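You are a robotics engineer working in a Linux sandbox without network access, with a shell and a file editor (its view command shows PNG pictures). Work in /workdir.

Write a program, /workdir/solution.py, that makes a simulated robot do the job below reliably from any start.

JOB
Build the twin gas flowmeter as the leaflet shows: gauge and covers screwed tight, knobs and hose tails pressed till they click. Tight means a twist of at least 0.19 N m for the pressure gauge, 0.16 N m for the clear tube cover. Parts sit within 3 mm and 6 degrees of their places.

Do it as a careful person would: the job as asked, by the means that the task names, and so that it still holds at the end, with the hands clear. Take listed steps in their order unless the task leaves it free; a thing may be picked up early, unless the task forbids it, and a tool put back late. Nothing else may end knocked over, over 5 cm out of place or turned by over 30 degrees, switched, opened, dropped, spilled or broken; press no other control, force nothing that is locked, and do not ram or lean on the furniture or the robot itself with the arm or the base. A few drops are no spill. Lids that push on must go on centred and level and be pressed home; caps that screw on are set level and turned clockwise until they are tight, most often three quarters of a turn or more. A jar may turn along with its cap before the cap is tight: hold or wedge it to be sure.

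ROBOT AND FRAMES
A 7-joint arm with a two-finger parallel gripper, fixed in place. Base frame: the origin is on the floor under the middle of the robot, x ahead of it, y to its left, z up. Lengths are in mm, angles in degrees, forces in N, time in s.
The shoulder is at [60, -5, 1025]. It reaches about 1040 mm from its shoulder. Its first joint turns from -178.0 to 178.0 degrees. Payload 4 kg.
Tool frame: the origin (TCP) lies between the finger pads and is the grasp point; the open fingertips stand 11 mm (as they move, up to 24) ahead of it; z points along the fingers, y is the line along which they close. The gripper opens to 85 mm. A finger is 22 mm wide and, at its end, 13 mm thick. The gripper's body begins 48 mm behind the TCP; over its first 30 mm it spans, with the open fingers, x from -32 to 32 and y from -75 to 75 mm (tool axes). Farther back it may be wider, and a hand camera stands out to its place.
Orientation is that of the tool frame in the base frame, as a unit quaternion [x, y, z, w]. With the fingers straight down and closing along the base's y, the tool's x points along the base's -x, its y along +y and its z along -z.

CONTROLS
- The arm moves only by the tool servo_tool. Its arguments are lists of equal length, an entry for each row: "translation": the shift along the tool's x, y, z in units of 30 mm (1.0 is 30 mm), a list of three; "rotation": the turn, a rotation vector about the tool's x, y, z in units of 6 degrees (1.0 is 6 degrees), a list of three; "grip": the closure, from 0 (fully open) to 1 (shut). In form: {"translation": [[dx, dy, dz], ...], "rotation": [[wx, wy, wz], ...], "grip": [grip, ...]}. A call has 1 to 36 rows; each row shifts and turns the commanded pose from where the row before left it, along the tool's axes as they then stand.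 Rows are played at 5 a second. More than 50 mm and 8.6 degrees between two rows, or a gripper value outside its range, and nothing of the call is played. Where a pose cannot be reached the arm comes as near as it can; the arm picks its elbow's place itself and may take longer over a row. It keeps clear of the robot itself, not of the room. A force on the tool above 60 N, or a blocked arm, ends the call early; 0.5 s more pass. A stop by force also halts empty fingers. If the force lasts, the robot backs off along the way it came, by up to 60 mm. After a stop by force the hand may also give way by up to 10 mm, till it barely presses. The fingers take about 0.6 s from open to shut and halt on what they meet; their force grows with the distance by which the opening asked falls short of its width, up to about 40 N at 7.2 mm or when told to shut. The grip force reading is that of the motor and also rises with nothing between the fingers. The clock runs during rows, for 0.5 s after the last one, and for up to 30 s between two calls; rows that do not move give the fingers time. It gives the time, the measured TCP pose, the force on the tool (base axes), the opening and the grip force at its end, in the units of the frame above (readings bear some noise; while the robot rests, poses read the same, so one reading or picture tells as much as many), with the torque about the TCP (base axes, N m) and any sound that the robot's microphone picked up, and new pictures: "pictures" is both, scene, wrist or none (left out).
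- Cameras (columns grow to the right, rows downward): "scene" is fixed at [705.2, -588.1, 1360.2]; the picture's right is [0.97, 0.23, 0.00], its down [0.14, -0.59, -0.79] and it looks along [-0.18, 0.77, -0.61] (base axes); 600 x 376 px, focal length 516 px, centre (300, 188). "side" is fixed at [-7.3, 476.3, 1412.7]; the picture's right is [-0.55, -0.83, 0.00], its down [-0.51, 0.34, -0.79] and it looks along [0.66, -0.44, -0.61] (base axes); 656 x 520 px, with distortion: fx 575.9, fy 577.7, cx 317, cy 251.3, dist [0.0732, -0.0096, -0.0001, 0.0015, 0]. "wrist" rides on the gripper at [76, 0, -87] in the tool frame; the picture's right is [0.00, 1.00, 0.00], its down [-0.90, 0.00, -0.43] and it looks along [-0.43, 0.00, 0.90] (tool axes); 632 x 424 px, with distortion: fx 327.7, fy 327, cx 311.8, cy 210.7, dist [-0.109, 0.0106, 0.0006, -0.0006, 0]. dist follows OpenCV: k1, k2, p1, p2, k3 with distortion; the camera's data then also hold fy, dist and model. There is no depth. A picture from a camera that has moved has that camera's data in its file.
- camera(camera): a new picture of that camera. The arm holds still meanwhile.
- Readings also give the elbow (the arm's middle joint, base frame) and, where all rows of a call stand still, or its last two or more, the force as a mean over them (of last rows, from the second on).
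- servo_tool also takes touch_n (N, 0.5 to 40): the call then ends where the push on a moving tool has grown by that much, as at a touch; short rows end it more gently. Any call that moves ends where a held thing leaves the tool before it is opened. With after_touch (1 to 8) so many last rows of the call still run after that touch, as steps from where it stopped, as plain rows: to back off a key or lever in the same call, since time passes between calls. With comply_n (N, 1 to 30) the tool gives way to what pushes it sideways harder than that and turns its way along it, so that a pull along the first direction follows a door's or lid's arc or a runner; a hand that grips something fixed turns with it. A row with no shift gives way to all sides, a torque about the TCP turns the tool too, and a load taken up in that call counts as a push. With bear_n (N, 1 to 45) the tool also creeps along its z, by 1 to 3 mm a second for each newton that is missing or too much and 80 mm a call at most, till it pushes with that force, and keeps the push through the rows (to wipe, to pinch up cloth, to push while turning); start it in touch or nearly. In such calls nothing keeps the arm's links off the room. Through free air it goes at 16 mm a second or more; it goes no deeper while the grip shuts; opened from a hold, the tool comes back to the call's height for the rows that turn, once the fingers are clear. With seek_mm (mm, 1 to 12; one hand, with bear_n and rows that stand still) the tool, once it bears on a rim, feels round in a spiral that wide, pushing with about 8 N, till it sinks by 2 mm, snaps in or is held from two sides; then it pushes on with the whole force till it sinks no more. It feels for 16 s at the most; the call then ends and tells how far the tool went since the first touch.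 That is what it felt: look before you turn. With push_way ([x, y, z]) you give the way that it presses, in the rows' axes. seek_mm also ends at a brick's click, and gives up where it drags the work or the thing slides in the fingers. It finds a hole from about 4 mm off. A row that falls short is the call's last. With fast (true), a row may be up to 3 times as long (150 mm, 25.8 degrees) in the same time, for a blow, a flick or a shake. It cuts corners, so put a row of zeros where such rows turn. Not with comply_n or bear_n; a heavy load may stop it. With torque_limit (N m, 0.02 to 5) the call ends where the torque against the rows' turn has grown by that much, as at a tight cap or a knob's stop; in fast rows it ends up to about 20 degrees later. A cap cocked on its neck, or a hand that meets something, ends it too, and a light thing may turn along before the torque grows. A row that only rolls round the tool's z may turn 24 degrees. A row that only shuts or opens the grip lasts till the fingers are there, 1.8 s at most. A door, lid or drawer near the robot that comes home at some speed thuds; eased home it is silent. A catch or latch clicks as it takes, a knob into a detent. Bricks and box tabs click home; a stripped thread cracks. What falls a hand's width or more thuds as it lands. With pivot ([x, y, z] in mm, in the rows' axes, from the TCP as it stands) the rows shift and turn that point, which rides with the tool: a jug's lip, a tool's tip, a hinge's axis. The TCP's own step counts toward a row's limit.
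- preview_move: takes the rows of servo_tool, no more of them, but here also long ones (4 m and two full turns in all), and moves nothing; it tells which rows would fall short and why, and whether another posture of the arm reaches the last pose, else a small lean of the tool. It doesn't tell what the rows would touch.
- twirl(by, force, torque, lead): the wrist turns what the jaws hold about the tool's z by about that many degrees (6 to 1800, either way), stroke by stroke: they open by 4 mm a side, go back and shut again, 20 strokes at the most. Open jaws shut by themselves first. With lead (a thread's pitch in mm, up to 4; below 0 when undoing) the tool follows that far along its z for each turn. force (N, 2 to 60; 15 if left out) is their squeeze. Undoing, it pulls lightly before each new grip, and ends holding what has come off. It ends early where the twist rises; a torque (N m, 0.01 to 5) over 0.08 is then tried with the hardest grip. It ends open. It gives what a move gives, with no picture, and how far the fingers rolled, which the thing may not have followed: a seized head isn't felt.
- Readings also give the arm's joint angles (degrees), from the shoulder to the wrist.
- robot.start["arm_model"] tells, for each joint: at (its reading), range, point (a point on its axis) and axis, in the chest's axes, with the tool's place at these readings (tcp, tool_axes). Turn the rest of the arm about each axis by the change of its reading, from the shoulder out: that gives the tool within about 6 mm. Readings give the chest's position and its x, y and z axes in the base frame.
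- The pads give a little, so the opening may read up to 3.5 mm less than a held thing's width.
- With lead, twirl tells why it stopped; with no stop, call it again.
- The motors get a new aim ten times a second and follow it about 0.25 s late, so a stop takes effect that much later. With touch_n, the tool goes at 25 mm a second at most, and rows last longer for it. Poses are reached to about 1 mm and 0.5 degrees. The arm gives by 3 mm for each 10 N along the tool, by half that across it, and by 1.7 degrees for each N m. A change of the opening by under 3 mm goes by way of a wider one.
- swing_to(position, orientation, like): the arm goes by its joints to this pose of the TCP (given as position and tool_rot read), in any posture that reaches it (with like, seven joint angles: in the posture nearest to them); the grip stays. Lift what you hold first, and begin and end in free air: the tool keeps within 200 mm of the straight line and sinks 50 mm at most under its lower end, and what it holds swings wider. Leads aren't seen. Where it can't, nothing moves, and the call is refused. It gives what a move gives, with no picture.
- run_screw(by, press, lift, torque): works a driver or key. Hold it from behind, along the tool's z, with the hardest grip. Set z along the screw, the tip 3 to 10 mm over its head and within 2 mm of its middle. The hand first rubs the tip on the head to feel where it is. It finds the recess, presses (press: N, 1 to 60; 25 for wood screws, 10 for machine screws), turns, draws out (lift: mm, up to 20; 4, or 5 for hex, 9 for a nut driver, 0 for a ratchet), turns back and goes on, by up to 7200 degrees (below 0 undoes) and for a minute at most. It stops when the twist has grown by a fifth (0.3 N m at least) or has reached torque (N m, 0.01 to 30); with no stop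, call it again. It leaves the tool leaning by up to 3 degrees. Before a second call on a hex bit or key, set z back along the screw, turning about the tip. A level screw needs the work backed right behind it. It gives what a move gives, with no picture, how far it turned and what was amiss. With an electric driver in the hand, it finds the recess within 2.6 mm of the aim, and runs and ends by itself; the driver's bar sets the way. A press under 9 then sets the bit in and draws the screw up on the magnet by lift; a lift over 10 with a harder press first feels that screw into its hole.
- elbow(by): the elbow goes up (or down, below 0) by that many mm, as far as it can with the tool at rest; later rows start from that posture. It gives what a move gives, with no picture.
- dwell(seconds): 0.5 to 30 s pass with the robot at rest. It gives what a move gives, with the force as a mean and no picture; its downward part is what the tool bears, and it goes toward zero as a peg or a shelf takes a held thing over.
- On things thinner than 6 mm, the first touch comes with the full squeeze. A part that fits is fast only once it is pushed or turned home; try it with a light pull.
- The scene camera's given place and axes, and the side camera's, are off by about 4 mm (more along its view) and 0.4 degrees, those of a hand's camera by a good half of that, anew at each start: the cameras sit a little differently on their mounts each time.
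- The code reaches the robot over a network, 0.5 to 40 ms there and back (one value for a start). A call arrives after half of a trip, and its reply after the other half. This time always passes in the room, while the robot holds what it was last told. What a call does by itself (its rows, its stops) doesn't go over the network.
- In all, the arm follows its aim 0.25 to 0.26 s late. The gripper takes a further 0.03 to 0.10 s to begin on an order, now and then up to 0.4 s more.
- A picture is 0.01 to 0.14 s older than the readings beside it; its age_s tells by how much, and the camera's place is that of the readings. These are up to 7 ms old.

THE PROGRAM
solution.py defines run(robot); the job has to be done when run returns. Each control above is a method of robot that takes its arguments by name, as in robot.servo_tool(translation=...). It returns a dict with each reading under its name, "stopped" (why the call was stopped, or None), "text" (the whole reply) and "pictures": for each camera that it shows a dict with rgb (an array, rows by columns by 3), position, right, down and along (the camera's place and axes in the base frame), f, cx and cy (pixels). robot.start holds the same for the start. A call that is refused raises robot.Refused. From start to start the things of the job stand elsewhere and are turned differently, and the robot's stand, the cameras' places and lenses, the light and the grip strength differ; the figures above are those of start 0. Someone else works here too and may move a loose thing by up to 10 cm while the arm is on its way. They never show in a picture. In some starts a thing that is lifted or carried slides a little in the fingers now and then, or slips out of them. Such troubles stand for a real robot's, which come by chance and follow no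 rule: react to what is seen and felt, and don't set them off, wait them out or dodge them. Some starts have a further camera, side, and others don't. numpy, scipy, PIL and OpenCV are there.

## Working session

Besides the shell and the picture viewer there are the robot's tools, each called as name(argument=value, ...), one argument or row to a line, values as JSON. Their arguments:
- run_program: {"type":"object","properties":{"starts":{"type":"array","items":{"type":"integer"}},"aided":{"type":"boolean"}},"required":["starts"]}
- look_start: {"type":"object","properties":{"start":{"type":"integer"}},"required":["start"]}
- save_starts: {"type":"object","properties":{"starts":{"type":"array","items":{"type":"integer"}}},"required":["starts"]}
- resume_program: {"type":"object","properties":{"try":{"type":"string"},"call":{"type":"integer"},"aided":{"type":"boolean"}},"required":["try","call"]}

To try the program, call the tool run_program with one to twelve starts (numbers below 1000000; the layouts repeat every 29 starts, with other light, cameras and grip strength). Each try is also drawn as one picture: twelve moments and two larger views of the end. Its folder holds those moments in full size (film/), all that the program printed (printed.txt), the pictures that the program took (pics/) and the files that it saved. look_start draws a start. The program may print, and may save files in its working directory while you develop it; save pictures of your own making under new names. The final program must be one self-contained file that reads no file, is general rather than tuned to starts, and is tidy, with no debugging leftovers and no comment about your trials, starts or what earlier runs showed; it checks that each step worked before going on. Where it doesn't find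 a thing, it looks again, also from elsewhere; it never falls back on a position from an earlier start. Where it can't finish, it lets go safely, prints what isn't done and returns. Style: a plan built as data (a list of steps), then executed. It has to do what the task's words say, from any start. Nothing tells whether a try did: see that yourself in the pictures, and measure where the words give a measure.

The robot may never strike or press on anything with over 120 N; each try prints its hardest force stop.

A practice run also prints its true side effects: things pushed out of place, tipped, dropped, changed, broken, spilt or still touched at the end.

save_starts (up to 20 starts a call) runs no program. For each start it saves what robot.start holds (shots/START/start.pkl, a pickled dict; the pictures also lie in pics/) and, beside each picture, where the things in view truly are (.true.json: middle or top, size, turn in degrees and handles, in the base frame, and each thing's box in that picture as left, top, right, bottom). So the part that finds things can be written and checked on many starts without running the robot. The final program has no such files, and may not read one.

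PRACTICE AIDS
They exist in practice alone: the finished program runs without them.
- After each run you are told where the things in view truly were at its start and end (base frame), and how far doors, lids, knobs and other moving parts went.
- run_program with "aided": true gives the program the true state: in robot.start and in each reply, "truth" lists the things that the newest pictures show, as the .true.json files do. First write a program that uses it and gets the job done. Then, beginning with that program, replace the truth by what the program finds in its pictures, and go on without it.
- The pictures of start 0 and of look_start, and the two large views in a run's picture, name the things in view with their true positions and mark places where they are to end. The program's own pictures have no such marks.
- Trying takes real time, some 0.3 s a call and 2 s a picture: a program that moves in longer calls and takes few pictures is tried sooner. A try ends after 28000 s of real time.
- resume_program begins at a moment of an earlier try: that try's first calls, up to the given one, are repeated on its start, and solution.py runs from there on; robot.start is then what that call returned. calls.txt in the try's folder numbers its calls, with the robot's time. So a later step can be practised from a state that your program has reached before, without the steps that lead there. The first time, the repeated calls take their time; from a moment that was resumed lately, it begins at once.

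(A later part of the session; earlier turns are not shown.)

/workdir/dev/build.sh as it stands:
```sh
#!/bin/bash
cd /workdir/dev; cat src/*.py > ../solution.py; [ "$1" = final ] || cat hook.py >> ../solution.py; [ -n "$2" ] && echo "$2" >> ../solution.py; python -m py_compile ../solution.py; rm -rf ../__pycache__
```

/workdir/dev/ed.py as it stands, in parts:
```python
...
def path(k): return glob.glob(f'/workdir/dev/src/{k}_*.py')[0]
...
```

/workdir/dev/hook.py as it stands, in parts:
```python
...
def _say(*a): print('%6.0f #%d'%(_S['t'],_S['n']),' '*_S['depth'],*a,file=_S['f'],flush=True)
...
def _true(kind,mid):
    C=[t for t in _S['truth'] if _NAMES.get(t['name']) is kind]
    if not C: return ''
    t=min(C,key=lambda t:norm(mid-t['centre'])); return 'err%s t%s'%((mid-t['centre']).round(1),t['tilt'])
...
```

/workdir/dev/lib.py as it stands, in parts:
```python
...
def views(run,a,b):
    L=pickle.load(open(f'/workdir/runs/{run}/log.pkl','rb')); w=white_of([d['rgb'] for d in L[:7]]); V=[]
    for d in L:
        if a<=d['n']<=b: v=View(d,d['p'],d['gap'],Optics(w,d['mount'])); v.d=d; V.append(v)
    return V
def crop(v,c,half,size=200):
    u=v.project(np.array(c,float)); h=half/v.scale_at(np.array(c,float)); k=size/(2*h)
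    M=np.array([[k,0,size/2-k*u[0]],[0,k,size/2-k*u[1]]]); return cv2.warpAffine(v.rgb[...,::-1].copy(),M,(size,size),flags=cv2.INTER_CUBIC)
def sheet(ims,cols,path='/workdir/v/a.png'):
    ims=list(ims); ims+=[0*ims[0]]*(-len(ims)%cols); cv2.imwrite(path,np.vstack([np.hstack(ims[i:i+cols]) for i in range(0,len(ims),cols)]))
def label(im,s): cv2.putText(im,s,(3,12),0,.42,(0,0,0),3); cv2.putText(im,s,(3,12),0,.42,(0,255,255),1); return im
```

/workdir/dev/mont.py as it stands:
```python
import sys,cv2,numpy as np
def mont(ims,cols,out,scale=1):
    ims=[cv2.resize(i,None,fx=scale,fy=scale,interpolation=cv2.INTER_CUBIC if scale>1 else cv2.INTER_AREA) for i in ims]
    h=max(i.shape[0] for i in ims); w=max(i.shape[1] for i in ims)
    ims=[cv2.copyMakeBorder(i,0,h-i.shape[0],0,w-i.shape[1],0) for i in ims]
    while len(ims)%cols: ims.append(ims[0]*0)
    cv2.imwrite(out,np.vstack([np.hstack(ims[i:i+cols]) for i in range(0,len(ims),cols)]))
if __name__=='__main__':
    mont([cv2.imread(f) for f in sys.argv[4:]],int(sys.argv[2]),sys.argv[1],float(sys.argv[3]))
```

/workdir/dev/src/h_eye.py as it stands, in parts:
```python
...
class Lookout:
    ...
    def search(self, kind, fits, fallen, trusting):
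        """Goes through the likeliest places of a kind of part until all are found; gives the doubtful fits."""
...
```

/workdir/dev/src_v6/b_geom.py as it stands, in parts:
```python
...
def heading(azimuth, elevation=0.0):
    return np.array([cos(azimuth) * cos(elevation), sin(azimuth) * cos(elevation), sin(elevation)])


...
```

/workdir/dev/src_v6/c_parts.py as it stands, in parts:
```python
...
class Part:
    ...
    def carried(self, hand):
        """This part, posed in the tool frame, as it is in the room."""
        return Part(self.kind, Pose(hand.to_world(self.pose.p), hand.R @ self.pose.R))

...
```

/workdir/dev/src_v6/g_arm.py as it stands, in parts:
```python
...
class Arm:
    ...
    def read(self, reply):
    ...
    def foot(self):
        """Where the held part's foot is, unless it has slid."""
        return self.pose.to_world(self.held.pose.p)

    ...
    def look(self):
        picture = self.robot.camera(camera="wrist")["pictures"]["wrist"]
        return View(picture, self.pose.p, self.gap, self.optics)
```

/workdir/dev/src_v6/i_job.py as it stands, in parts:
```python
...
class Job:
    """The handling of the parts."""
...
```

View /workdir/runs/033_start249/film.png

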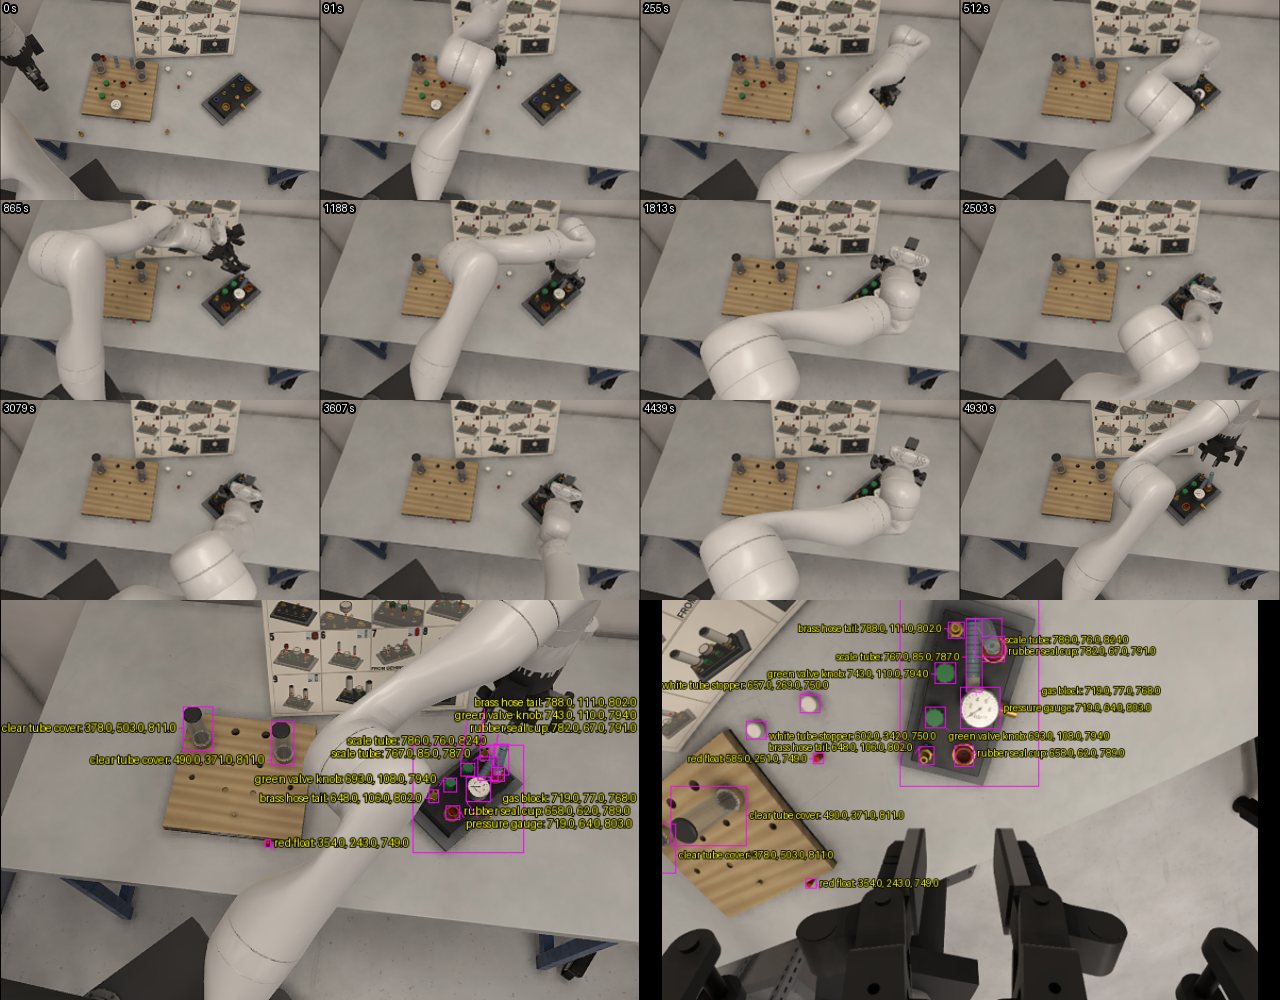

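```bash
cd /workdir; ls runs | sed 's/_start.*//' | uniq -c | tail -14; cat > /tmp/st.py <<'E'
import re,glob,sys,numpy as np,collections
np.set_printoptions(suppress=True,precision=1,linewidth=200)
R=collections.defaultdict(list)
for f in sorted(glob.glob('/workdir/runs/0*/log.txt')):
    run=f.split('/')[3]
    if run[:3] not in sys.argv[1].split(','): continue
    L=open(f).read().split('\n'); cur=None
    for l in L:
        m=re.search(r' bring (\w+) (-?1) => T\(.*t(-?\d+) >',l)
        if m: cur=dict(kind=m[1],side=m[2],tilt=int(m[3]),rows=[],run=run,n=l.split()[1]); continue
        if cur is None: continue
        m=re.search(r'servo foot \[([^\]]*)\].*F \[([^\]]*)\]',l)
        if m: cur['rows'].append((np.array(m[1].split(),float),'stopped' in l))
        m=re.search(r' enter \[([^\]]*)\].*foot-mouth \[([^\]]*)\]',l)
        if m: cur['mouth']=np.array(m[1].split(),float); cur['end']=np.array(m[2].split(),float); R[cur['kind']].append(cur); cur=None
        elif 'SETBACK' in l: cur['end']=None; R[cur['kind']+'!'].append(cur); cur=None
        elif 'start_thread' in l: cur=None
for k,C in R.items():
    if k[-1]=='!': print(k,[(c['run'],c['n']) for c in C]); continue
    for c in C:
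        z=np.array([r[0][2] for r in c['rows']]); c['tries']=1+int((np.diff(z)>5).sum())
    print(k,len(C),sorted(collections.Counter(c['tries'] for c in C).items()))
    if k==sys.argv[2]:
        for c in C:
            s=[(r[0]-c['mouth']) for r in c['rows'] if r[1]]
            print(' ',c['run'],c['n'],'t',c['tilt'],'tries',c['tries'],' '.join(str(x) for x in s[:4]),'end',c['end'])
E
python /tmp/st.py 024,028,033 tube
```

```text
      1 020
     12 021
      8 022
     10 023
     12 024
      2 025
     12 026
      1 027
     10 028
     10 029
      1 030
      6 031
      6 032
     10 033
knob 64 [(1, 63), (2, 1)]
tail 64 [(1, 60), (2, 2), (3, 1), (4, 1)]
cup 64 [(1, 63), (5, 1)]
tube 64 [(1, 62), (2, 1), (10, 1)]
  024_start203 #451 t 5 tries 1 [  0.4   0.2 -14.4] [  0.5   0.3 -14.5] end [  0.5   0.3 -14.5]
  024_start203 #483 t 0 tries 1 [  1.   -0.4 -14.2] [  1.1   0.  -14.2] end [  1.2   0.1 -14.2]
  024_start204 #433 t 30 tries 1 [  1.1   0.6 -14.7] end [  2.3   0.5 -14.6]
  024_start204 #473 t 10 tries 1 [  0.8  -0.5 -14.6] [  0.8  -0.9 -14.6] end [  0.8  -0.9 -14.6]
  024_start205 #405 t 5 tries 1 [  0.6   0.2 -14.7] [  1.5   0.4 -14.5] end [  1.5   0.4 -14.5]
  024_start205 #434 t 0 tries 1 [ -0.1   0.4 -14.5] [  0.3   0.5 -14.5] end [  0.2   0.6 -14.5]
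  024_start206 #384 t 5 tries 1 [  0.2  -0.  -14.4] [  0.5  -0.1 -14.4] end [  0.5  -0.1 -14.4]
  024_start206 #417 t 20 tries 1 [ -0.    0.2 -15.5] end [  0.3   0.1 -15.5]
  024_start207 #355 t 0 tries 1 [ -0.4  -1.1 -14.5] [  0.6  -1.  -14.6] end [  0.6  -1.  -14.6]
  024_start207 #385 t 0 tries 1 [  0.    0.6 -14.4] [  0.1   0.3 -14.5] end [  0.1   0.3 -14.5]
  024_start208 #360 t 0 tries 1 [ -0.2   0.4 -14.5] [ -0.5   0.  -14.5] end [ -0.5  -0.  -14.5]
  024_start208 #389 t 10 tries 1 [  0.2  -0.4 -14.4] end [  0.5  -0.4 -14.5]
  024_start209 #411 t 10 tries 1 [  0.5   0.1 -14.8] end [  0.7   0.1 -14.8]
  024_start209 #449 t 0 tries 1 [ -0.   -0.3 -14.7] [ -0.2  -0.2 -14.7] end [ -0.2  -0.2 -14.7]
  024_start210 #436 t 10 tries 1 [  0.2  -1.  -14.6] end [  1.4  -0.6 -14.7]
  024_start210 #473 t 35 tries 1 [  0.5   0.3 -14.6] end [  1.7   0.4 -14.4]
  024_start211 #346 t 0 tries 1 [ -0.2  -0.2 -14.6] [  0.5  -0.2 -14.7] end [  0.5  -0.1 -14.7]
  024_start211 #377 t 0 tries 1 [  0.7   0.5 -14.6] [  0.8   0.3 -14.6] end [  0.8   0.3 -14.6]
  024_start212 #460 t 35 tries 1 [ -0.6  -1.2 -14.4] end [ -0.3  -1.1 -14.4]
  024_start212 #500 t 15 tries 1 [  0.8  -0.  -14.7] [  0.8  -0.2 -14.7] end [  0.8  -0.3 -14.7]
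  024_start213 #348 t 15 tries 1 [  1.1  -0.1 -14.5] [  0.9  -0.2 -14.5] end [  0.8  -0.1 -14.5]
  024_start213 #382 t 0 tries 1 [ -0.7   0.7 -14.4] [ -0.3   0.6 -14.4] end [ -0.3   0.5 -14.4]
  024_start214 #352 t 0 tries 1 [ -0.   -0.5 -14.6] [  0.5  -0.2 -14.6] end [  0.5  -0.2 -14.6]
  024_start214 #381 t 0 tries 1 [ -0.5  -0.1 -14.5] [  0.1   0.3 -14.3] end [  0.1   0.3 -14.3]
  028_start226 #336 t 0 tries 1 [  0.3   0.6 -14.4] [  2.5   1.2 -14.4] end [  2.5   1.1 -14.4]
  028_start226 #368 t 5 tries 1 [ -0.4  -0.2 -14.2] [  0.9  -0.1 -14.3] end [  0.8  -0.1 -14.3]
  028_start227 #444 t 0 tries 1 [  0.4  -0.2 -14.8] [  1.5   0.4 -14.6] end [  1.5   0.4 -14.6]
  028_start227 #475 t 20 tries 1 [  0.9  -0.5 -14.6] end [  1.8  -0.4 -14.9]
  028_start228 #480 t 40 tries 1 [ -1.3  -0.1 -14.4] end [  0.4  -0.2 -14.6]
  028_start228 #516 t 15 tries 1 [  1.1  -0.4 -14.5] end [  2.5  -0.1 -14.6]
  028_start229 #369 t 0 tries 1 [  1.6  -0.6 -14.5] [  1.3  -0.4 -14.5] end [  1.2  -0.4 -14.5]
  028_start229 #399 t 0 tries 1 [ -0.1   0.9 -14.5] [  0.5   0.7 -14.5] end [  0.5   0.8 -14.5]
  028_start230 #398 t 5 tries 1 [  0.1  -0.1 -14.5] [  1.7   0.1 -14.7] end [  1.7   0.1 -14.7]
  028_start230 #430 t 15 tries 1 [ -0.3   0.5 -14.5] [  1.2   0.9 -14.3] end [  1.2   0.9 -14.3]
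  028_start231 #405 t 0 tries 1 [ -0.    0.4 -14.7] [  0.5   0.4 -14.7] end [  0.5   0.4 -14.7]
  028_start231 #435 t 0 tries 1 [  0.6   0.8 -15. ] [  0.8   1.  -14.9] end [  0.8   1.  -14.9]
  028_start232 #353 t 5 tries 1 [ -0.6   0.1 -14.6] end [  1.1  -0.2 -14.7]
  028_start232 #387 t 0 tries 1 [  0.   -1.2 -14.5] [  0.   -1.3 -14.6] end [  0.   -1.2 -14.6]
  028_start233 #416 t 30 tries 1 [  0.7  -0.1 -14.8] end [  1.9  -0.2 -14.8]
  028_start233 #457 t 10 tries 1 [  0.4   0.3 -14.5] [  0.7   0.4 -14.5] end [  0.7   0.4 -14.5]
  028_start234 #346 t 5 tries 1 [  0.2  -0.5 -14.5] [ -0.1  -0.5 -14.5] end [ -0.1  -0.6 -14.5]
  028_start234 #376 t 0 tries 1 [  0.1   0.4 -14.1] [  0.4   0.4 -14.1] end [  0.4   0.4 -14.1]
  028_start235 #482 t 5 tries 1 [  0.3  -0.6 -15.1] [  0.8  -0.4 -15. ] end [  0.9  -0.4 -15. ]
  028_start235 #517 t 20 tries 1 [  0.1   0.6 -14.8] end [  0.    0.7 -14.9]
  033_start246 #401 t 0 tries 1 [  1.    0.5 -14.4] [  0.9   0.1 -14.4] end [  0.9   0.  -14.4]
  033_start246 #431 t 5 tries 1 [ 0.9  0.4 -1.6] [  1.    0.1 -14.3] end [  1.    0.1 -14.3]
  033_start247 #381 t 5 tries 1 [  0.2   0.1 -14.5] [  0.7   0.2 -14.5] end [  0.7   0.2 -14.5]
  033_start247 #410 t 5 tries 1 [  0.7   0.7 -14.4] [  0.9   0.7 -14.4] end [  0.8   0.7 -14.4]
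  033_start248 #480 t 25 tries 1 [  0.3  -0.5 -14.5] end [  0.3  -0.5 -14.6]
  033_start248 #520 t 15 tries 1 [ -0.1   0.1 -14.3] [  0.8   0.2 -14.5] end [  0.7   0.1 -14.5]
  033_start249 #382 t 15 tries 10 [-0.9 -1.5  0.4] [ 1.1 -1.4  0. ] [ 1.4 -0.5 -0.1] [ 2.4 -1.4 -0.8] end [  0.1   3.7 -21.1]
  033_start249 #534 t 15 tries 1 [ 0.9  0.1 -1.6] [  2.   -0.1 -14.6] end [  2.1  -0.2 -14.6]
  033_start250 #455 t 10 tries 1 [ -0.6  -0.1 -14.5] [ -0.5  -0.  -14.5] end [ -0.5  -0.  -14.5]
  033_start250 #486 t 20 tries 1 [ -0.3  -0.6 -14.3] [ -0.5  -0.7 -14.3] end [ -0.5  -0.6 -14.3]
  033_start251 #483 t 15 tries 1 [ -0.1   0.3 -14.3] [ -0.3   0.4 -14.3] end [ -0.2   0.4 -14.3]
  033_start251 #523 t 0 tries 1 [ -0.3   0.  -14.4] [ -0.    0.1 -14.4] end [ -0.1   0.1 -14.4]
  033_start252 #352 t 5 tries 1 [  0.5   0.2 -15.4] end [  0.6   0.1 -15.4]
  033_start252 #384 t 0 tries 1 [ -0.2   0.4 -14.4] [  0.    0.4 -14.4] end [  0.    0.4 -14.4]
  033_start253 #393 t 10 tries 1 [  0.   -0.4 -14.6] [  0.6  -0.2 -14.6] end [  0.7  -0.1 -14.6]
  033_start253 #433 t 0 tries 1 [  0.3  -0.4 -16.6] [  0.7  -0.3 -16.7] end [  0.7  -0.3 -16.7]
  033_start254 #354 t 0 tries 2 [ 1.   0.4 -1.1] [ 1.5  1.  -1.8] [  1.3   0.5 -14.6] [  2.4   0.7 -14.6] end [  2.4   0.7 -14.6]
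  033_start254 #392 t 10 tries 1 [  0.5  -0.1 -14.3] end [  1.5  -0.3 -14.4]
  033_start255 #334 t 0 tries 1 [  0.5  -0.3 -14.7] [  1.5  -0.4 -14.4] end [  1.6  -0.4 -14.4]
  033_start255 #365 t 5 tries 1 [  0.1  -0.2 -14.5] [  0.6   0.1 -14.7] end [  0.7   0.1 -14.7]
float 62 [(1, 62)]
stopper 61 [(1, 61)]
gauge! [('033_start251', '#80')]
cover! [('033_start253', '#716')]
```

```bash
cd /workdir/dev; ./lg 033_start249 | grep -E 'cup -1|cup \[|calibrate' | head; cat > /tmp/s49.py <<'E'
import sys; sys.path.insert(0,'/workdir/dev')
from lib import *
V=views('033_start249',320,700)
ims=[label(crop(v,[781,66,795],45,300),str(v.d['n'])+v.d['name'][-8:]) for v in V if 'inspect' in v.d['name'] or 'study' in v.d['name'] or v.d['n']>553][:15]
sheet(ims,5)
E
python /tmp/s49.py; ./lg 033_start249 'SETBACK|nudge |set_out.*=> <|take .*=> T|turn_over' 200| tail -50 | head -40
```

```text
 31 #25 calibrate mount [-1.16 -1.79 1.53 -0.01 0.04 0.15]
 59 #46 calibrate mount [-1.21 -1.63 0.47 0.07 -0.01 0.17] (1s)
 537 #300 sight <cup [415. 545. 770.] s0 > .. m1.03
 548 #308 take <cup [415. 545. 770.] s0 > => T(P[413. 544. 795.] az207 t10 > P[783. 66. 814.] az5 t10 w23+13 ) (3s)
 558 #313 bring cup -1 => T(P[413. 544. 795.] az207 t10 > P[783. 66. 814.] az5 t10 w23+13 ) (4s)
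 587 #331 inspect cup -1 => <cup [781. 66. 788.] s1 > (1s)
 587 #331 confirm cup -1 (1s)
 587 #331 push_in cup -1 (5s)
 599 #337 sight <cup [410. 391. 770.] s0 > .. m1.02
 608 #344 take <cup [410. 391. 770.] s0 > => T(P[410. 391. 794.] az18 t0 > P[657. 62. 813.] az6 t0 w23+13 ) (1s)
 3062 #1335 nudge <tube [767. 85. 789.] s94 > P[732. 10. 806.] az67 t30 P[749. 39. 806.] az67 t30 [5. 8.66 0.] => <tube [772. 93. 789.] s94 >
 3094 #1348 turn_over <tube [767. 85. 789.] s94 > => <tube [766. 85. 789.] s93 > (17s)
 3126 #1358 nudge <tube [766. 85. 789.] s93 > P[732. 11. 807.] az67 t30 P[749. 39. 807.] az67 t30 [5. 8.66 0.] => <tube [771. 93. 789.] s93 >
 3164 #1373 turn_over <tube [766. 85. 789.] s93 > => <tube [767. 85. 788.] s93 > (17s)
 3195 #1382 nudge <tube [767. 85. 788.] s93 > P[733. 10. 806.] az67 t30 P[749. 39. 806.] az67 t30 [5. 8.66 0.] => <tube [772. 93. 788.] s93 >
 3229 #1396 turn_over <tube [767. 85. 788.] s93 > => <tube [767. 85. 788.] s93 > (17s)
 3261 #1406 nudge <tube [767. 85. 788.] s93 > P[732. 10. 806.] az67 t30 P[749. 39. 806.] az67 t30 [5. 8.66 0.] => <tube [772. 93. 788.] s93 >
 3298 #1420 turn_over <tube [767. 85. 788.] s93 > => <tube [767. 85. 788.] s93 > (17s)
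 3330 #1430 nudge <tube [767. 85. 788.] s93 > P[732. 11. 806.] az67 t30 P[749. 39. 806.] az67 t30 [5. 8.66 0.] => <tube [772. 93. 788.] s93 >
 3363 #1444 turn_over <tube [767. 85. 788.] s93 > => <tube [767. 85. 789.] s93 > (17s)
 3395 #1454 nudge <tube [767. 85. 789.] s93 > P[732. 11. 807.] az67 t30 P[749. 39. 807.] az67 t30 [5. 8.66 0.] => <tube [772. 93. 789.] s93 >
 3427 #1468 turn_over <tube [767. 85. 789.] s93 > => <tube [767. 85. 788.] s93 > (17s)
 3459 #1478 nudge <tube [767. 85. 788.] s93 > P[732. 10. 806.] az67 t30 P[749. 39. 806.] az67 t30 [5. 8.66 0.] => <tube [772. 93. 788.] s93 >
 3495 #1492 turn_over <tube [767. 85. 788.] s93 > => <tube [767. 85. 788.] s93 > (17s)
 3527 #1502 nudge <tube [767. 85. 788.] s93 > P[732. 10. 806.] az67 t30 P[749. 39. 806.] az67 t30 [5. 8.66 0.] => <tube [772. 93. 788.] s93 >
 3559 #1516 turn_over <tube [767. 85. 788.] s93 > => <tube [767. 85. 789.] s93 > (17s)
 3592 #1526 nudge <tube [767. 85. 789.] s93 > P[732. 11. 806.] az67 t30 P[749. 39. 806.] az67 t30 [5. 8.66 0.] => <tube [772. 93. 789.] s93 >
 3630 #1542 turn_over <tube [767. 85. 789.] s93 > => <tube [767. 85. 788.] s93 > (18s)
 3630 #1542 /push_in/bring SETBACK the scale tube cannot be brought to the block
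 3734 #1593 nudge <tube [767. 85. 788.] s93 > P[732. 10. 806.] az67 t30 P[749. 39. 806.] az67 t30 [5. 8.66 0.] => <tube [772. 93. 788.] s93 >
 3765 #1606 turn_over <tube [767. 85. 788.] s93 > => <tube [767. 85. 789.] s94 > (17s)
 3797 #1617 nudge <tube [767. 85. 789.] s94 > P[732. 10. 806.] az67 t30 P[749. 39. 806.] az67 t30 [5. 8.66 0.] => <tube [772. 93. 789.] s94 >
 3834 #1631 turn_over <tube [767. 85. 789.] s94 > => <tube [767. 85. 788.] s93 > (17s)
 3864 #1640 nudge <tube [767. 85. 788.] s93 > P[732. 11. 806.] az67 t30 P[749. 39. 806.] az67 t30 [5. 8.66 0.] => <tube [772. 93. 788.] s93 >
 3897 #1654 turn_over <tube [767. 85. 788.] s93 > => <tube [767. 85. 788.] s94 > (17s)
 3931 #1665 nudge <tube [767. 85. 788.] s94 > P[732. 10. 806.] az67 t30 P[749. 39. 806.] az67 t30 [5. 8.66 0.] => <tube [772. 93. 788.] s94 >
 3967 #1679 turn_over <tube [767. 85. 788.] s94 > => <tube [767. 85. 788.] s93 > (18s)
 4000 #1689 nudge <tube [767. 85. 788.] s93 > P[732. 10. 806.] az67 t30 P[749. 39. 806.] az67 t30 [5. 8.66 0.] => <tube [772. 93. 788.] s93 >
 4034 #1704 turn_over <tube [767. 85. 788.] s93 > => <tube [767. 85. 788.] s93 > (19s)
 4068 #1713 nudge <tube [767. 85. 788.] s93 > P[733. 11. 806.] az67 t30 P[749. 39. 806.] az67 t30 [5. 8.66 0.] => <tube [772. 93. 788.] s93 >
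 4104 #1728 turn_over <tube [767. 85. 788.] s93 > => <tube [766. 85. 788.] s94 > (18s)
 4137 #1738 nudge <tube [766. 85. 788.] s94 > P[732. 11. 806.] az67 t30 P[749. 39. 806.] az67 t30 [5. 8.66 0.] => <tube [771. 93. 788.] s94 >
 4169 #1752 turn_over <tube [766. 85. 788.] s94 > => <tube [767. 85. 788.] s93 > (18s)
 4201 #1761 nudge <tube [767. 85. 788.] s93 > P[732. 10. 806.] az67 t30 P[749. 39. 806.] az67 t30 [5. 8.66 0.] => <tube [772. 93. 788.] s93 >
 4235 #1776 turn_over <tube [767. 85. 788.] s93 > => <tube [767. 85. 788.] s93 > (17s)
 4267 #1786 nudge <tube [767. 85. 788.] s93 > P[732. 10. 806.] az67 t30 P[749. 39. 806.] az67 t30 [5. 8.66 0.] => <tube [772. 93. 788.] s93 >
 4305 #1802 turn_over <tube [767. 85. 788.] s93 > => <tube [766. 85. 788.] s93 > (17s)
 4305 #1802 /push_in/bring SETBACK the scale tube cannot be brought to the block
 4407 #1851 nudge <tube [766. 85. 788.] s93 > P[732. 10. 806.] az67 t30 P[749. 39. 806.] az67 t30 [5. 8.66 0.] => <tube [771. 93. 788.] s93 >
 4442 #1864 turn_over <tube [766. 85. 788.] s93 > => <tube [767. 85. 788.] s93 > (17s)
```

View /workdir/v/a.png

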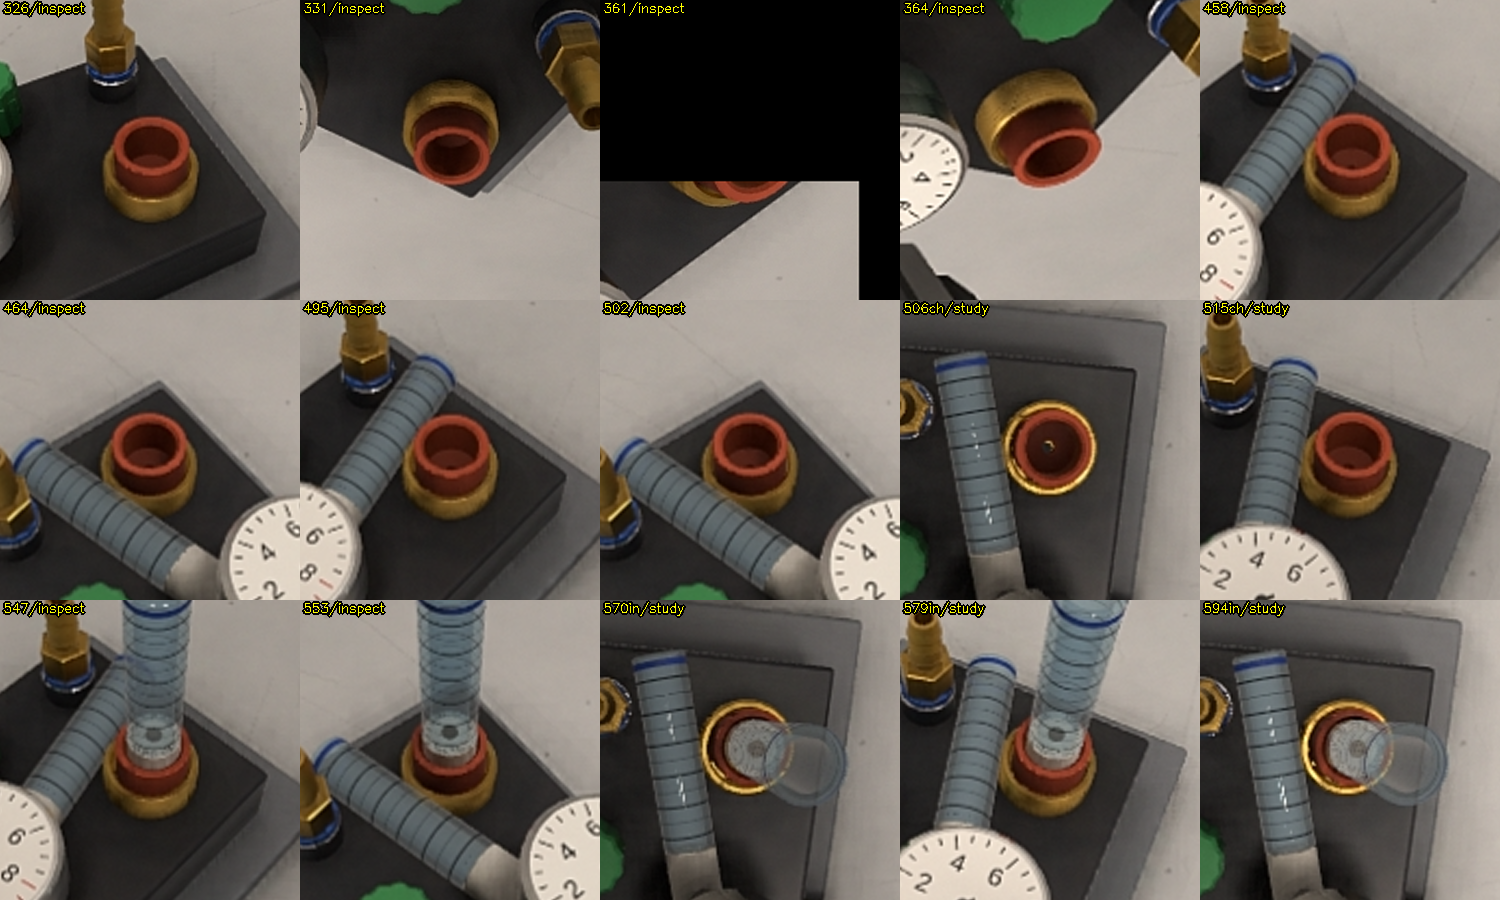

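```bash
cd /workdir/dev; cat /tmp/t53.py | head -40; for k in cup stopper knob tail float; do python /tmp/st.py 024,028,033 $k | grep -E '^  ' | awk -v k=$k '{ if ($6>1 || NR%9==0) print k, $0}' | cut -c1-190; done; cat cock.py
```

```text
from t41 import *
import inspect as I
for s in eval(sys.argv[1]):
    o=[]
    for i in range(15):
        b,p,st=at_step(s,i)
        if p is None: continue
        tr=plan_fitting(b,p,st.side) if p.upright else None
        if not tr:
            r=simulate(b,p); tr=plan_fitting(b,p,st.side)
            if not tr: o.append('NOFIT%d'%i); continue
        b.parts.remove(p); held=p.gripped(tr.pick); goal=holding(b.seat(p.kind,st.side)+approach_height(p.kind)*UP,azimuth_of(tr.place.R),lean_of(held.axis),held.pose.p)
        c=route(tr.pick.raised(16+p.kind.sunk),goal,Obstacles(b),hand_points(round(p.kind.width)),held.surface() if 'load' in I.signature(route).parameters else held)
        if c is None: o.append('NOROUTE%d'%i); continue
        d=max(norm((c[1].p-goal.p)[:2]),norm((c[0].p-tr.pick.p)[:2]))
        o.append('%d%s'%(round(lean_of(tr.place.R[2])),'(in%.0f)'%d if d>.5 else ''))
    print(s,*o,flush=True)
cup   024_start207 #296 t 0 tries 1 [-0.3  0.4 -8.1] [-0.3  0.4 -8.1] end [-0.3  0.3 -8.1]
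cup   024_start211 #316 t 0 tries 1 [ 0.1 -0.7 -0.3] [ 0.8 -0.4 -7.9] end [ 0.8 -0.4 -7.9]
cup   028_start227 #377 t 0 tries 1 [ 0.7 -0.1 -8.8] [ 0.4 -0.2 -8.8] end [ 0.4 -0.1 -8.8]
cup   028_start231 #375 t 0 tries 1 [ 0.2  0.3 -8.6] [ 0.3  0.5 -8.8] end [ 0.2  0.5 -8.8]
cup   033_start246 #341 t 0 tries 1 [ 0.5  0.1 -8.9] [ 0.5  0.1 -8.9] end [ 0.5  0.1 -8.9]
cup   033_start250 #392 t 15 tries 5 [ 0.3 -0.1 -0.9] [ 0.4  0.2 -0.8] [ 1.  -0.3 -0.3] [ 1.   0.1 -0.3] end [-0.7  0.2 -9.1]
cup   033_start255 #272 t 0 tries 1 [ 0.4  0.2 -8.6] [ 0.4  0.3 -8.7] end [ 0.4  0.3 -8.7]
stopper   024_start207 #479 t 0 tries 1 [ 0.4 -0.8 -8.1] [ 1.1 -0.7 -8.4] end [ 1.1 -0.7 -8.4]
stopper   024_start212 #641 t 30 tries 1 [ 0.2  0.1 -8. ] end [ 0.6  0.3 -8.1]
stopper   028_start227 #614 t 20 tries 1 [ 0.3 -0.1 -8.9] end [ 2.2 -0.1 -8.5]
stopper   028_start232 #532 t 10 tries 1 [ 0.  -0.7 -8.1] end [ 2.7 -1.4 -8. ]
stopper   033_start246 #585 t 5 tries 1 [ 0.5 -0.3 -8.2] end [ 1.8 -0.2 -8.2]
stopper   033_start252 #474 t 5 tries 1 [ 0.7 -0.5 -7.8] [ 0.9 -0.5 -7.8] end [ 0.9 -0.5 -7.8]
knob   024_start207 #177 t 0 tries 1 [  0.5   0.1 -11.2] [  0.5   0.1 -11.2] end [  0.5   0.1 -11.2]
knob   024_start211 #194 t 0 tries 1 [ 0.6  0.2 -2.2] [  1.    0.1 -11.2] end [  1.    0.1 -11.2]
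knob   028_start227 #240 t 0 tries 1 [  0.2   0.3 -11.4] [  0.1   0.3 -11.4] end [  0.    0.3 -11.4]
knob   028_start231 #249 t 0 tries 1 [ 0.6  0.5 -2. ] [  0.3   0.5 -11.5] end [  0.3   0.5 -11.5]
knob   033_start246 #178 t 0 tries 1 [  0.4   0.2 -11.3] [  0.3   0.1 -11.3] end [  0.3   0.1 -11.3]
knob   033_start250 #232 t 10 tries 1 [  0.3  -0.3 -10.3] [ -0.1  -0.2 -11.5] end [ -0.2  -0.2 -11.5]
knob   033_start253 #208 t 15 tries 2 [ 0.1  0.7 -1.9] [ 0.2  0.3 -2.2] [ 0.5 -0.6 -2.4] [  0.2  -0.4 -11.4] end [  0.2  -0.3 -11.4]
knob   033_start255 #156 t 5 tries 1 [  0.7   0.2 -11.5] [  0.7   0.2 -11.5] end [  0.8   0.2 -11.5]
tail   024_start203 #305 t 15 tries 4 [-0.2  0.1 -1.3] [-0.3 -0.1 -1.9] [ 1.2 -0.6 -0.4] [ 1.2 -0.4 -0.9] end [ -0.2   0.1 -10.4]
tail   024_start207 #238 t 0 tries 1 [ -0.1  -0.1 -10. ] [ -0.2  -0.2 -10. ] end [ -0.2  -0.2 -10. ]
tail   024_start211 #255 t 0 tries 1 [ 0.2  0.  -8.7] [ 0.3 -0.1 -9.8] end [ 0.3 -0.1 -9.8]
tail   024_start212 #310 t 25 tries 2 [-0.  -0.3 -1.3] [ 1.3 -0.  -1.7] [  0.4  -0.1 -10.2] [ -0.1  -0.1 -10.3] end [ -0.1  -0.1 -10.3]
tail   028_start227 #311 t 0 tries 1 [ -0.2   0.2 -10. ] [ -0.2   0.3 -10. ] end [ -0.2   0.3 -10. ]
tail   028_start231 #309 t 0 tries 2 [-0.4  0.  -1.2] [-0.1  0.  -1.2] [ 0.3 -0.1 -1.1] [-0.5  0.3 -9.9] end [-0.5  0.3 -9.9]
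tail   033_start246 #272 t 35 tries 1 [ 0.   0.3 -1.2] [ -0.4   0.3 -10. ] end [ -0.3   0.3 -10. ]
tail   033_start250 #298 t 20 tries 1 [ 0.2 -0.3 -8.9] [  0.6  -0.3 -10.1] end [  0.7  -0.3 -10.1]
tail   033_start253 #246 t 15 tries 3 [ 0.4 -0.6 -1.1] [ 0.8 -0.6 -1.6] [ 2.   0.1 -0.7] [ 3.1  0.2 -1.1] end [  0.1  -0.1 -10.5]
tail   033_start255 #214 t 25 tries 1 [ 0.1  0.2 -8.9] [  0.1   0.2 -10.2] end [  0.    0.2 -10.2]
float   024_start207 #414 t 0 tries 1  end [-0.6  0.  -5.7]
float   024_start211 #436 t 0 tries 1  end [ 0.5 -1.5 -7.2]
float   028_start227 #514 t 0 tries 1  end [ 0.8  0.2 -5.6]
float   028_start231 #492 t 0 tries 1  end [ 0.3 -0.9 -4.6]
float   033_start246 #464 t 5 tries 1  end [ 0.6  0.8 -5.3]
float   033_start251 #583 t 15 tries 1  end [-0.6 -0.4 -6.8]
import os as _os
_rng=np.random.default_rng(int.from_bytes(_os.urandom(4),'little'))
_todo=[CUP,CUP,[KNOB,TAIL,STOPPER][_rng.integers(3)]]
_enter=Job.enter; _seen=set()
def _cock(j,mouth,depth,forces):
    arm=j.arm; kind=arm.held.kind; key=(kind.name,tuple((mouth/20).round()))
    if kind in _todo and key not in _seen and arm.foot[2]>mouth[2]+8:
        _seen.add(key); _todo.remove(kind)
        a=_rng.uniform(16,24)*(1 if _rng.random()<.5 else -1)*(1 if kind is CUP else .75)
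        for sgn in (1,-1):
            S=spin(arm.pose.R[:,1]*a*sgn); f=arm.foot; goal=Pose(f+S@(arm.pose.p-f),S@arm.pose.R)
            if ease(goal)>0: break
        arm.move(goal); _say('COCKING',kind.name,a*sgn)
        arm.glide(arm.held.pose.p,mouth,(9,6,3,0,-3,-5),5)
        return
    return _enter(j,mouth,depth,forces)
Job.enter=_cock
```

```bash
cd /workdir/dev; cat > aim.py <<'E'
import os as _os
_rng=np.random.default_rng(int.from_bytes(_os.urandom(4),'little'))
_enter=Job.enter; _seen=set()
def _aim(j,mouth,depth,forces):
    arm=j.arm; kind=arm.held.kind; key=(kind.name,tuple((mouth/20).round()))
    if key not in _seen:
        _seen.add(key); d=_rng.uniform(*_OFF)*heading(_rng.uniform(0,360)); mouth=mouth+d; _say('MISAIM',kind.name,d.round(1))
    return _enter(j,mouth,depth,forces)
Job.enter=_aim
_press=Job.press
def _p(j,level,force):
    r=_press(j,level,force); a=j.arm
    if _WATCH and not r:
        a.look(); h=a.held.carried(a.pose); _say('WATCH',force,'foot',a.foot.round(1),_true(h.kind,h.middle))
    return r
Job.press=_p
PLAN=[s for s in PLAN if s.kind in _KINDS]
E
./build.sh dev "_OFF=(2.0,2.8); _WATCH=True; _KINDS=(None,CUP,TUBE)
$(cat aim.py)"
```

```text
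(no output)
```

run_program(
  starts=[17,18,19],
  aided=true,
)

```text
start 17: the program ran to its end; ended at 837 s after 581 calls; force stops 0; side effects: none; picture: runs/034_start17/film.png
truly, at the start (base frame, mm): gas block middle [719.0, 77.0, 768.0], turned -178.0 degrees; rubber seal cup middle [409.0, 390.0, 769.0], turned 75.0 degrees; scale tube middle [445.0, 481.0, 784.0], turned -45.0 degrees; red float middle [354.0, 243.0, 749.0], turned 139.0 degrees; white tube stopper middle [602.0, 342.0, 750.0], turned 130.0 degrees; rubber seal cup middle [415.0, 545.0, 769.0], turned 43.0 degrees; scale tube middle [490.0, 436.0, 784.0], turned -45.0 degrees; red float middle [585.0, 251.0, 749.0], turned 176.0 degrees; white tube stopper middle [657.0, 270.0, 750.0], turned 155.0 degrees; pressure gauge middle [335.0, 326.0, 776.0], turned -45.0 degrees; clear tube cover middle [378.0, 504.0, 811.0], turned 126.0 degrees; green valve knob middle [361.0, 436.0, 769.0], turned -18.0 degrees; brass hose tail middle [168.0, 321.0, 760.0], turned 151.0 degrees; clear tube cover middle [490.0, 371.0, 811.0], turned -39.0 degrees; green valve knob middle [317.0, 400.0, 769.0], turned -138.0 degrees; brass hose tail middle [427.0, 128.0, 760.0], turned -28.0 degrees
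truly, at the end (base frame, mm): gas block middle [719.0, 78.0, 768.0], turned -178.0 degrees; rubber seal cup middle [657.0, 61.0, 789.0], turned 64.0 degrees; scale tube middle [657.0, 61.0, 823.0], turned -145.0 degrees; red float middle [354.0, 243.0, 749.0], turned 139.0 degrees; white tube stopper middle [602.0, 342.0, 750.0], turned 130.0 degrees; rubber seal cup middle [781.0, 67.0, 789.0], turned -159.0 degrees; scale tube middle [781.0, 67.0, 823.0], turned 5.0 degrees; red float middle [585.0, 251.0, 749.0], turned 176.0 degrees; white tube stopper middle [657.0, 270.0, 750.0], turned 155.0 degrees; pressure gauge middle [335.0, 326.0, 776.0], turned -45.0 degrees; clear tube cover middle [378.0, 504.0, 811.0], turned 126.0 degrees; green valve knob middle [361.0, 436.0, 769.0], turned -18.0 degrees; brass hose tail middle [168.0, 321.0, 760.0], turned 151.0 degrees; clear tube cover middle [490.0, 371.0, 811.0], turned -39.0 degrees; green valve knob middle [317.0, 400.0, 769.0], turned -138.0 degrees; brass hose tail middle [427.0, 128.0, 760.0], turned -28.0 degrees
stand the right scale tube in its cup: the scale tube does not sit in its place
The flowmeter is built.

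start 18: the program ran to its end; ended at 920 s after 583 calls; force stops 0; side effects: none; picture: runs/034_start18/film.png
truly, at the start (base frame, mm): gas block middle [746.0, 115.0, 768.0], turned 8.0 degrees; rubber seal cup middle [612.0, 365.0, 769.0], turned -37.0 degrees; scale tube middle [622.0, 413.0, 784.0], turned -45.0 degrees; red float middle [390.0, 289.0, 749.0], turned 166.0 degrees; white tube stopper middle [475.0, 447.0, 750.0], turned 150.0 degrees; rubber seal cup middle [626.0, 260.0, 769.0], turned 95.0 degrees; scale tube middle [667.0, 368.0, 784.0], turned -45.0 degrees; red float middle [409.0, 273.0, 749.0], turned -49.0 degrees; white tube stopper middle [378.0, 248.0, 750.0], turned 31.0 degrees; pressure gauge middle [513.0, 258.0, 776.0], turned -45.0 degrees; clear tube cover middle [560.0, 327.0, 811.0], turned 26.0 degrees; green valve knob middle [588.0, 195.0, 769.0], turned 173.0 degrees; brass hose tail middle [635.0, 514.0, 760.0], turned -174.0 degrees; clear tube cover middle [713.0, 318.0, 811.0], turned -45.0 degrees; green valve knob middle [640.0, 335.0, 769.0], turned 63.0 degrees; brass hose tail middle [517.0, 498.0, 760.0], turned -66.0 degrees
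truly, at the end (base frame, mm): gas block middle [746.0, 115.0, 768.0], turned 8.0 degrees; rubber seal cup middle [805.0, 137.0, 789.0], turned -24.0 degrees; scale tube middle [683.0, 118.0, 823.0], turned -70.0 degrees; red float middle [390.0, 289.0, 749.0], turned 166.0 degrees; white tube stopper middle [475.0, 447.0, 750.0], turned 150.0 degrees; rubber seal cup middle [683.0, 119.0, 789.0], turned 98.0 degrees; scale tube middle [805.0, 138.0, 823.0], turned -37.0 degrees; red float middle [409.0, 273.0, 749.0], turned -49.0 degrees; white tube stopper middle [378.0, 248.0, 750.0], turned 31.0 degrees; pressure gauge middle [513.0, 258.0, 776.0], turned -45.0 degrees; clear tube cover middle [560.0, 327.0, 811.0], turned 26.0 degrees; green valve knob middle [588.0, 195.0, 769.0], turned 173.0 degrees; brass hose tail middle [635.0, 514.0, 760.0], turned -174.0 degrees; clear tube cover middle [713.0, 318.0, 811.0], turned -45.0 degrees; green valve knob middle [640.0, 335.0, 769.0], turned 63.0 degrees; brass hose tail middle [517.0, 498.0, 760.0], turned -66.0 degrees
seat the left seal cup: the seal cup does not go in
stand the right scale tube in its cup: the scale tube slipped out of the fingers
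The flowmeter is built.

start 19: the program ran to its end; ended at 1264 s after 672 calls; force stops 0; side effects: none; picture: runs/034_start19/film.png
truly, at the start (base frame, mm): gas block middle [730.0, 42.0, 768.0], turned -119.0 degrees; rubber seal cup middle [539.0, 141.0, 769.0], turned -92.0 degrees; scale tube middle [587.0, 378.0, 784.0], turned -45.0 degrees; red float middle [747.0, 317.0, 749.0], turned -97.0 degrees; white tube stopper middle [325.0, 283.0, 750.0], turned 171.0 degrees; rubber seal cup middle [682.0, 307.0, 769.0], turned -102.0 degrees; scale tube middle [632.0, 332.0, 784.0], turned -45.0 degrees; red float middle [759.0, 284.0, 749.0], turned 37.0 degrees; white tube stopper middle [388.0, 196.0, 750.0], turned -26.0 degrees; pressure gauge middle [477.0, 223.0, 776.0], turned -45.0 degrees; clear tube cover middle [469.0, 320.0, 811.0], turned -9.0 degrees; green valve knob middle [447.0, 257.0, 769.0], turned 122.0 degrees; brass hose tail middle [567.0, 56.0, 760.0], turned -173.0 degrees; clear tube cover middle [546.0, 431.0, 811.0], turned 72.0 degrees; green valve knob middle [632.0, 257.0, 769.0], turned -11.0 degrees; brass hose tail middle [318.0, 238.0, 760.0], turned 43.0 degrees
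truly, at the end (base frame, mm): gas block middle [730.0, 42.0, 768.0], turned -119.0 degrees; rubber seal cup middle [539.0, 141.0, 769.0], turned -92.0 degrees; scale tube middle [587.0, 378.0, 784.0], turned -45.0 degrees; red float middle [747.0, 317.0, 749.0], turned -97.0 degrees; white tube stopper middle [325.0, 283.0, 750.0], turned 171.0 degrees; rubber seal cup middle [774.0, 91.0, 795.0], turned -94.0 degrees; scale tube middle [632.0, 332.0, 784.0], turned -45.0 degrees; red float middle [759.0, 284.0, 749.0], turned 37.0 degrees; white tube stopper middle [388.0, 196.0, 750.0], turned -26.0 degrees; pressure gauge middle [477.0, 223.0, 776.0], turned -45.0 degrees; clear tube cover middle [469.0, 320.0, 811.0], turned -9.0 degrees; green valve knob middle [447.0, 257.0, 769.0], turned 122.0 degrees; brass hose tail middle [567.0, 56.0, 760.0], turned -173.0 degrees; clear tube cover middle [546.0, 431.0, 811.0], turned 72.0 degrees; green valve knob middle [632.0, 257.0, 769.0], turned -11.0 degrees; brass hose tail middle [318.0, 238.0, 760.0], turned 43.0 degrees
seat the left seal cup: the seal cup does not sit in its place
seat the left seal cup: not in sight: seal cup
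seat the left seal cup: the fingers did not close on the seal cup
seat the left seal cup: not in sight: seal cup
seat the left seal cup: not in sight: seal cup
seat the left seal cup: not in sight: seal cup
seat the left seal cup: not in sight: seal cup
Not done: seat the left seal cup; seat the right seal cup; stand the left scale tube in its cup; stand the right scale tube in its cup
```

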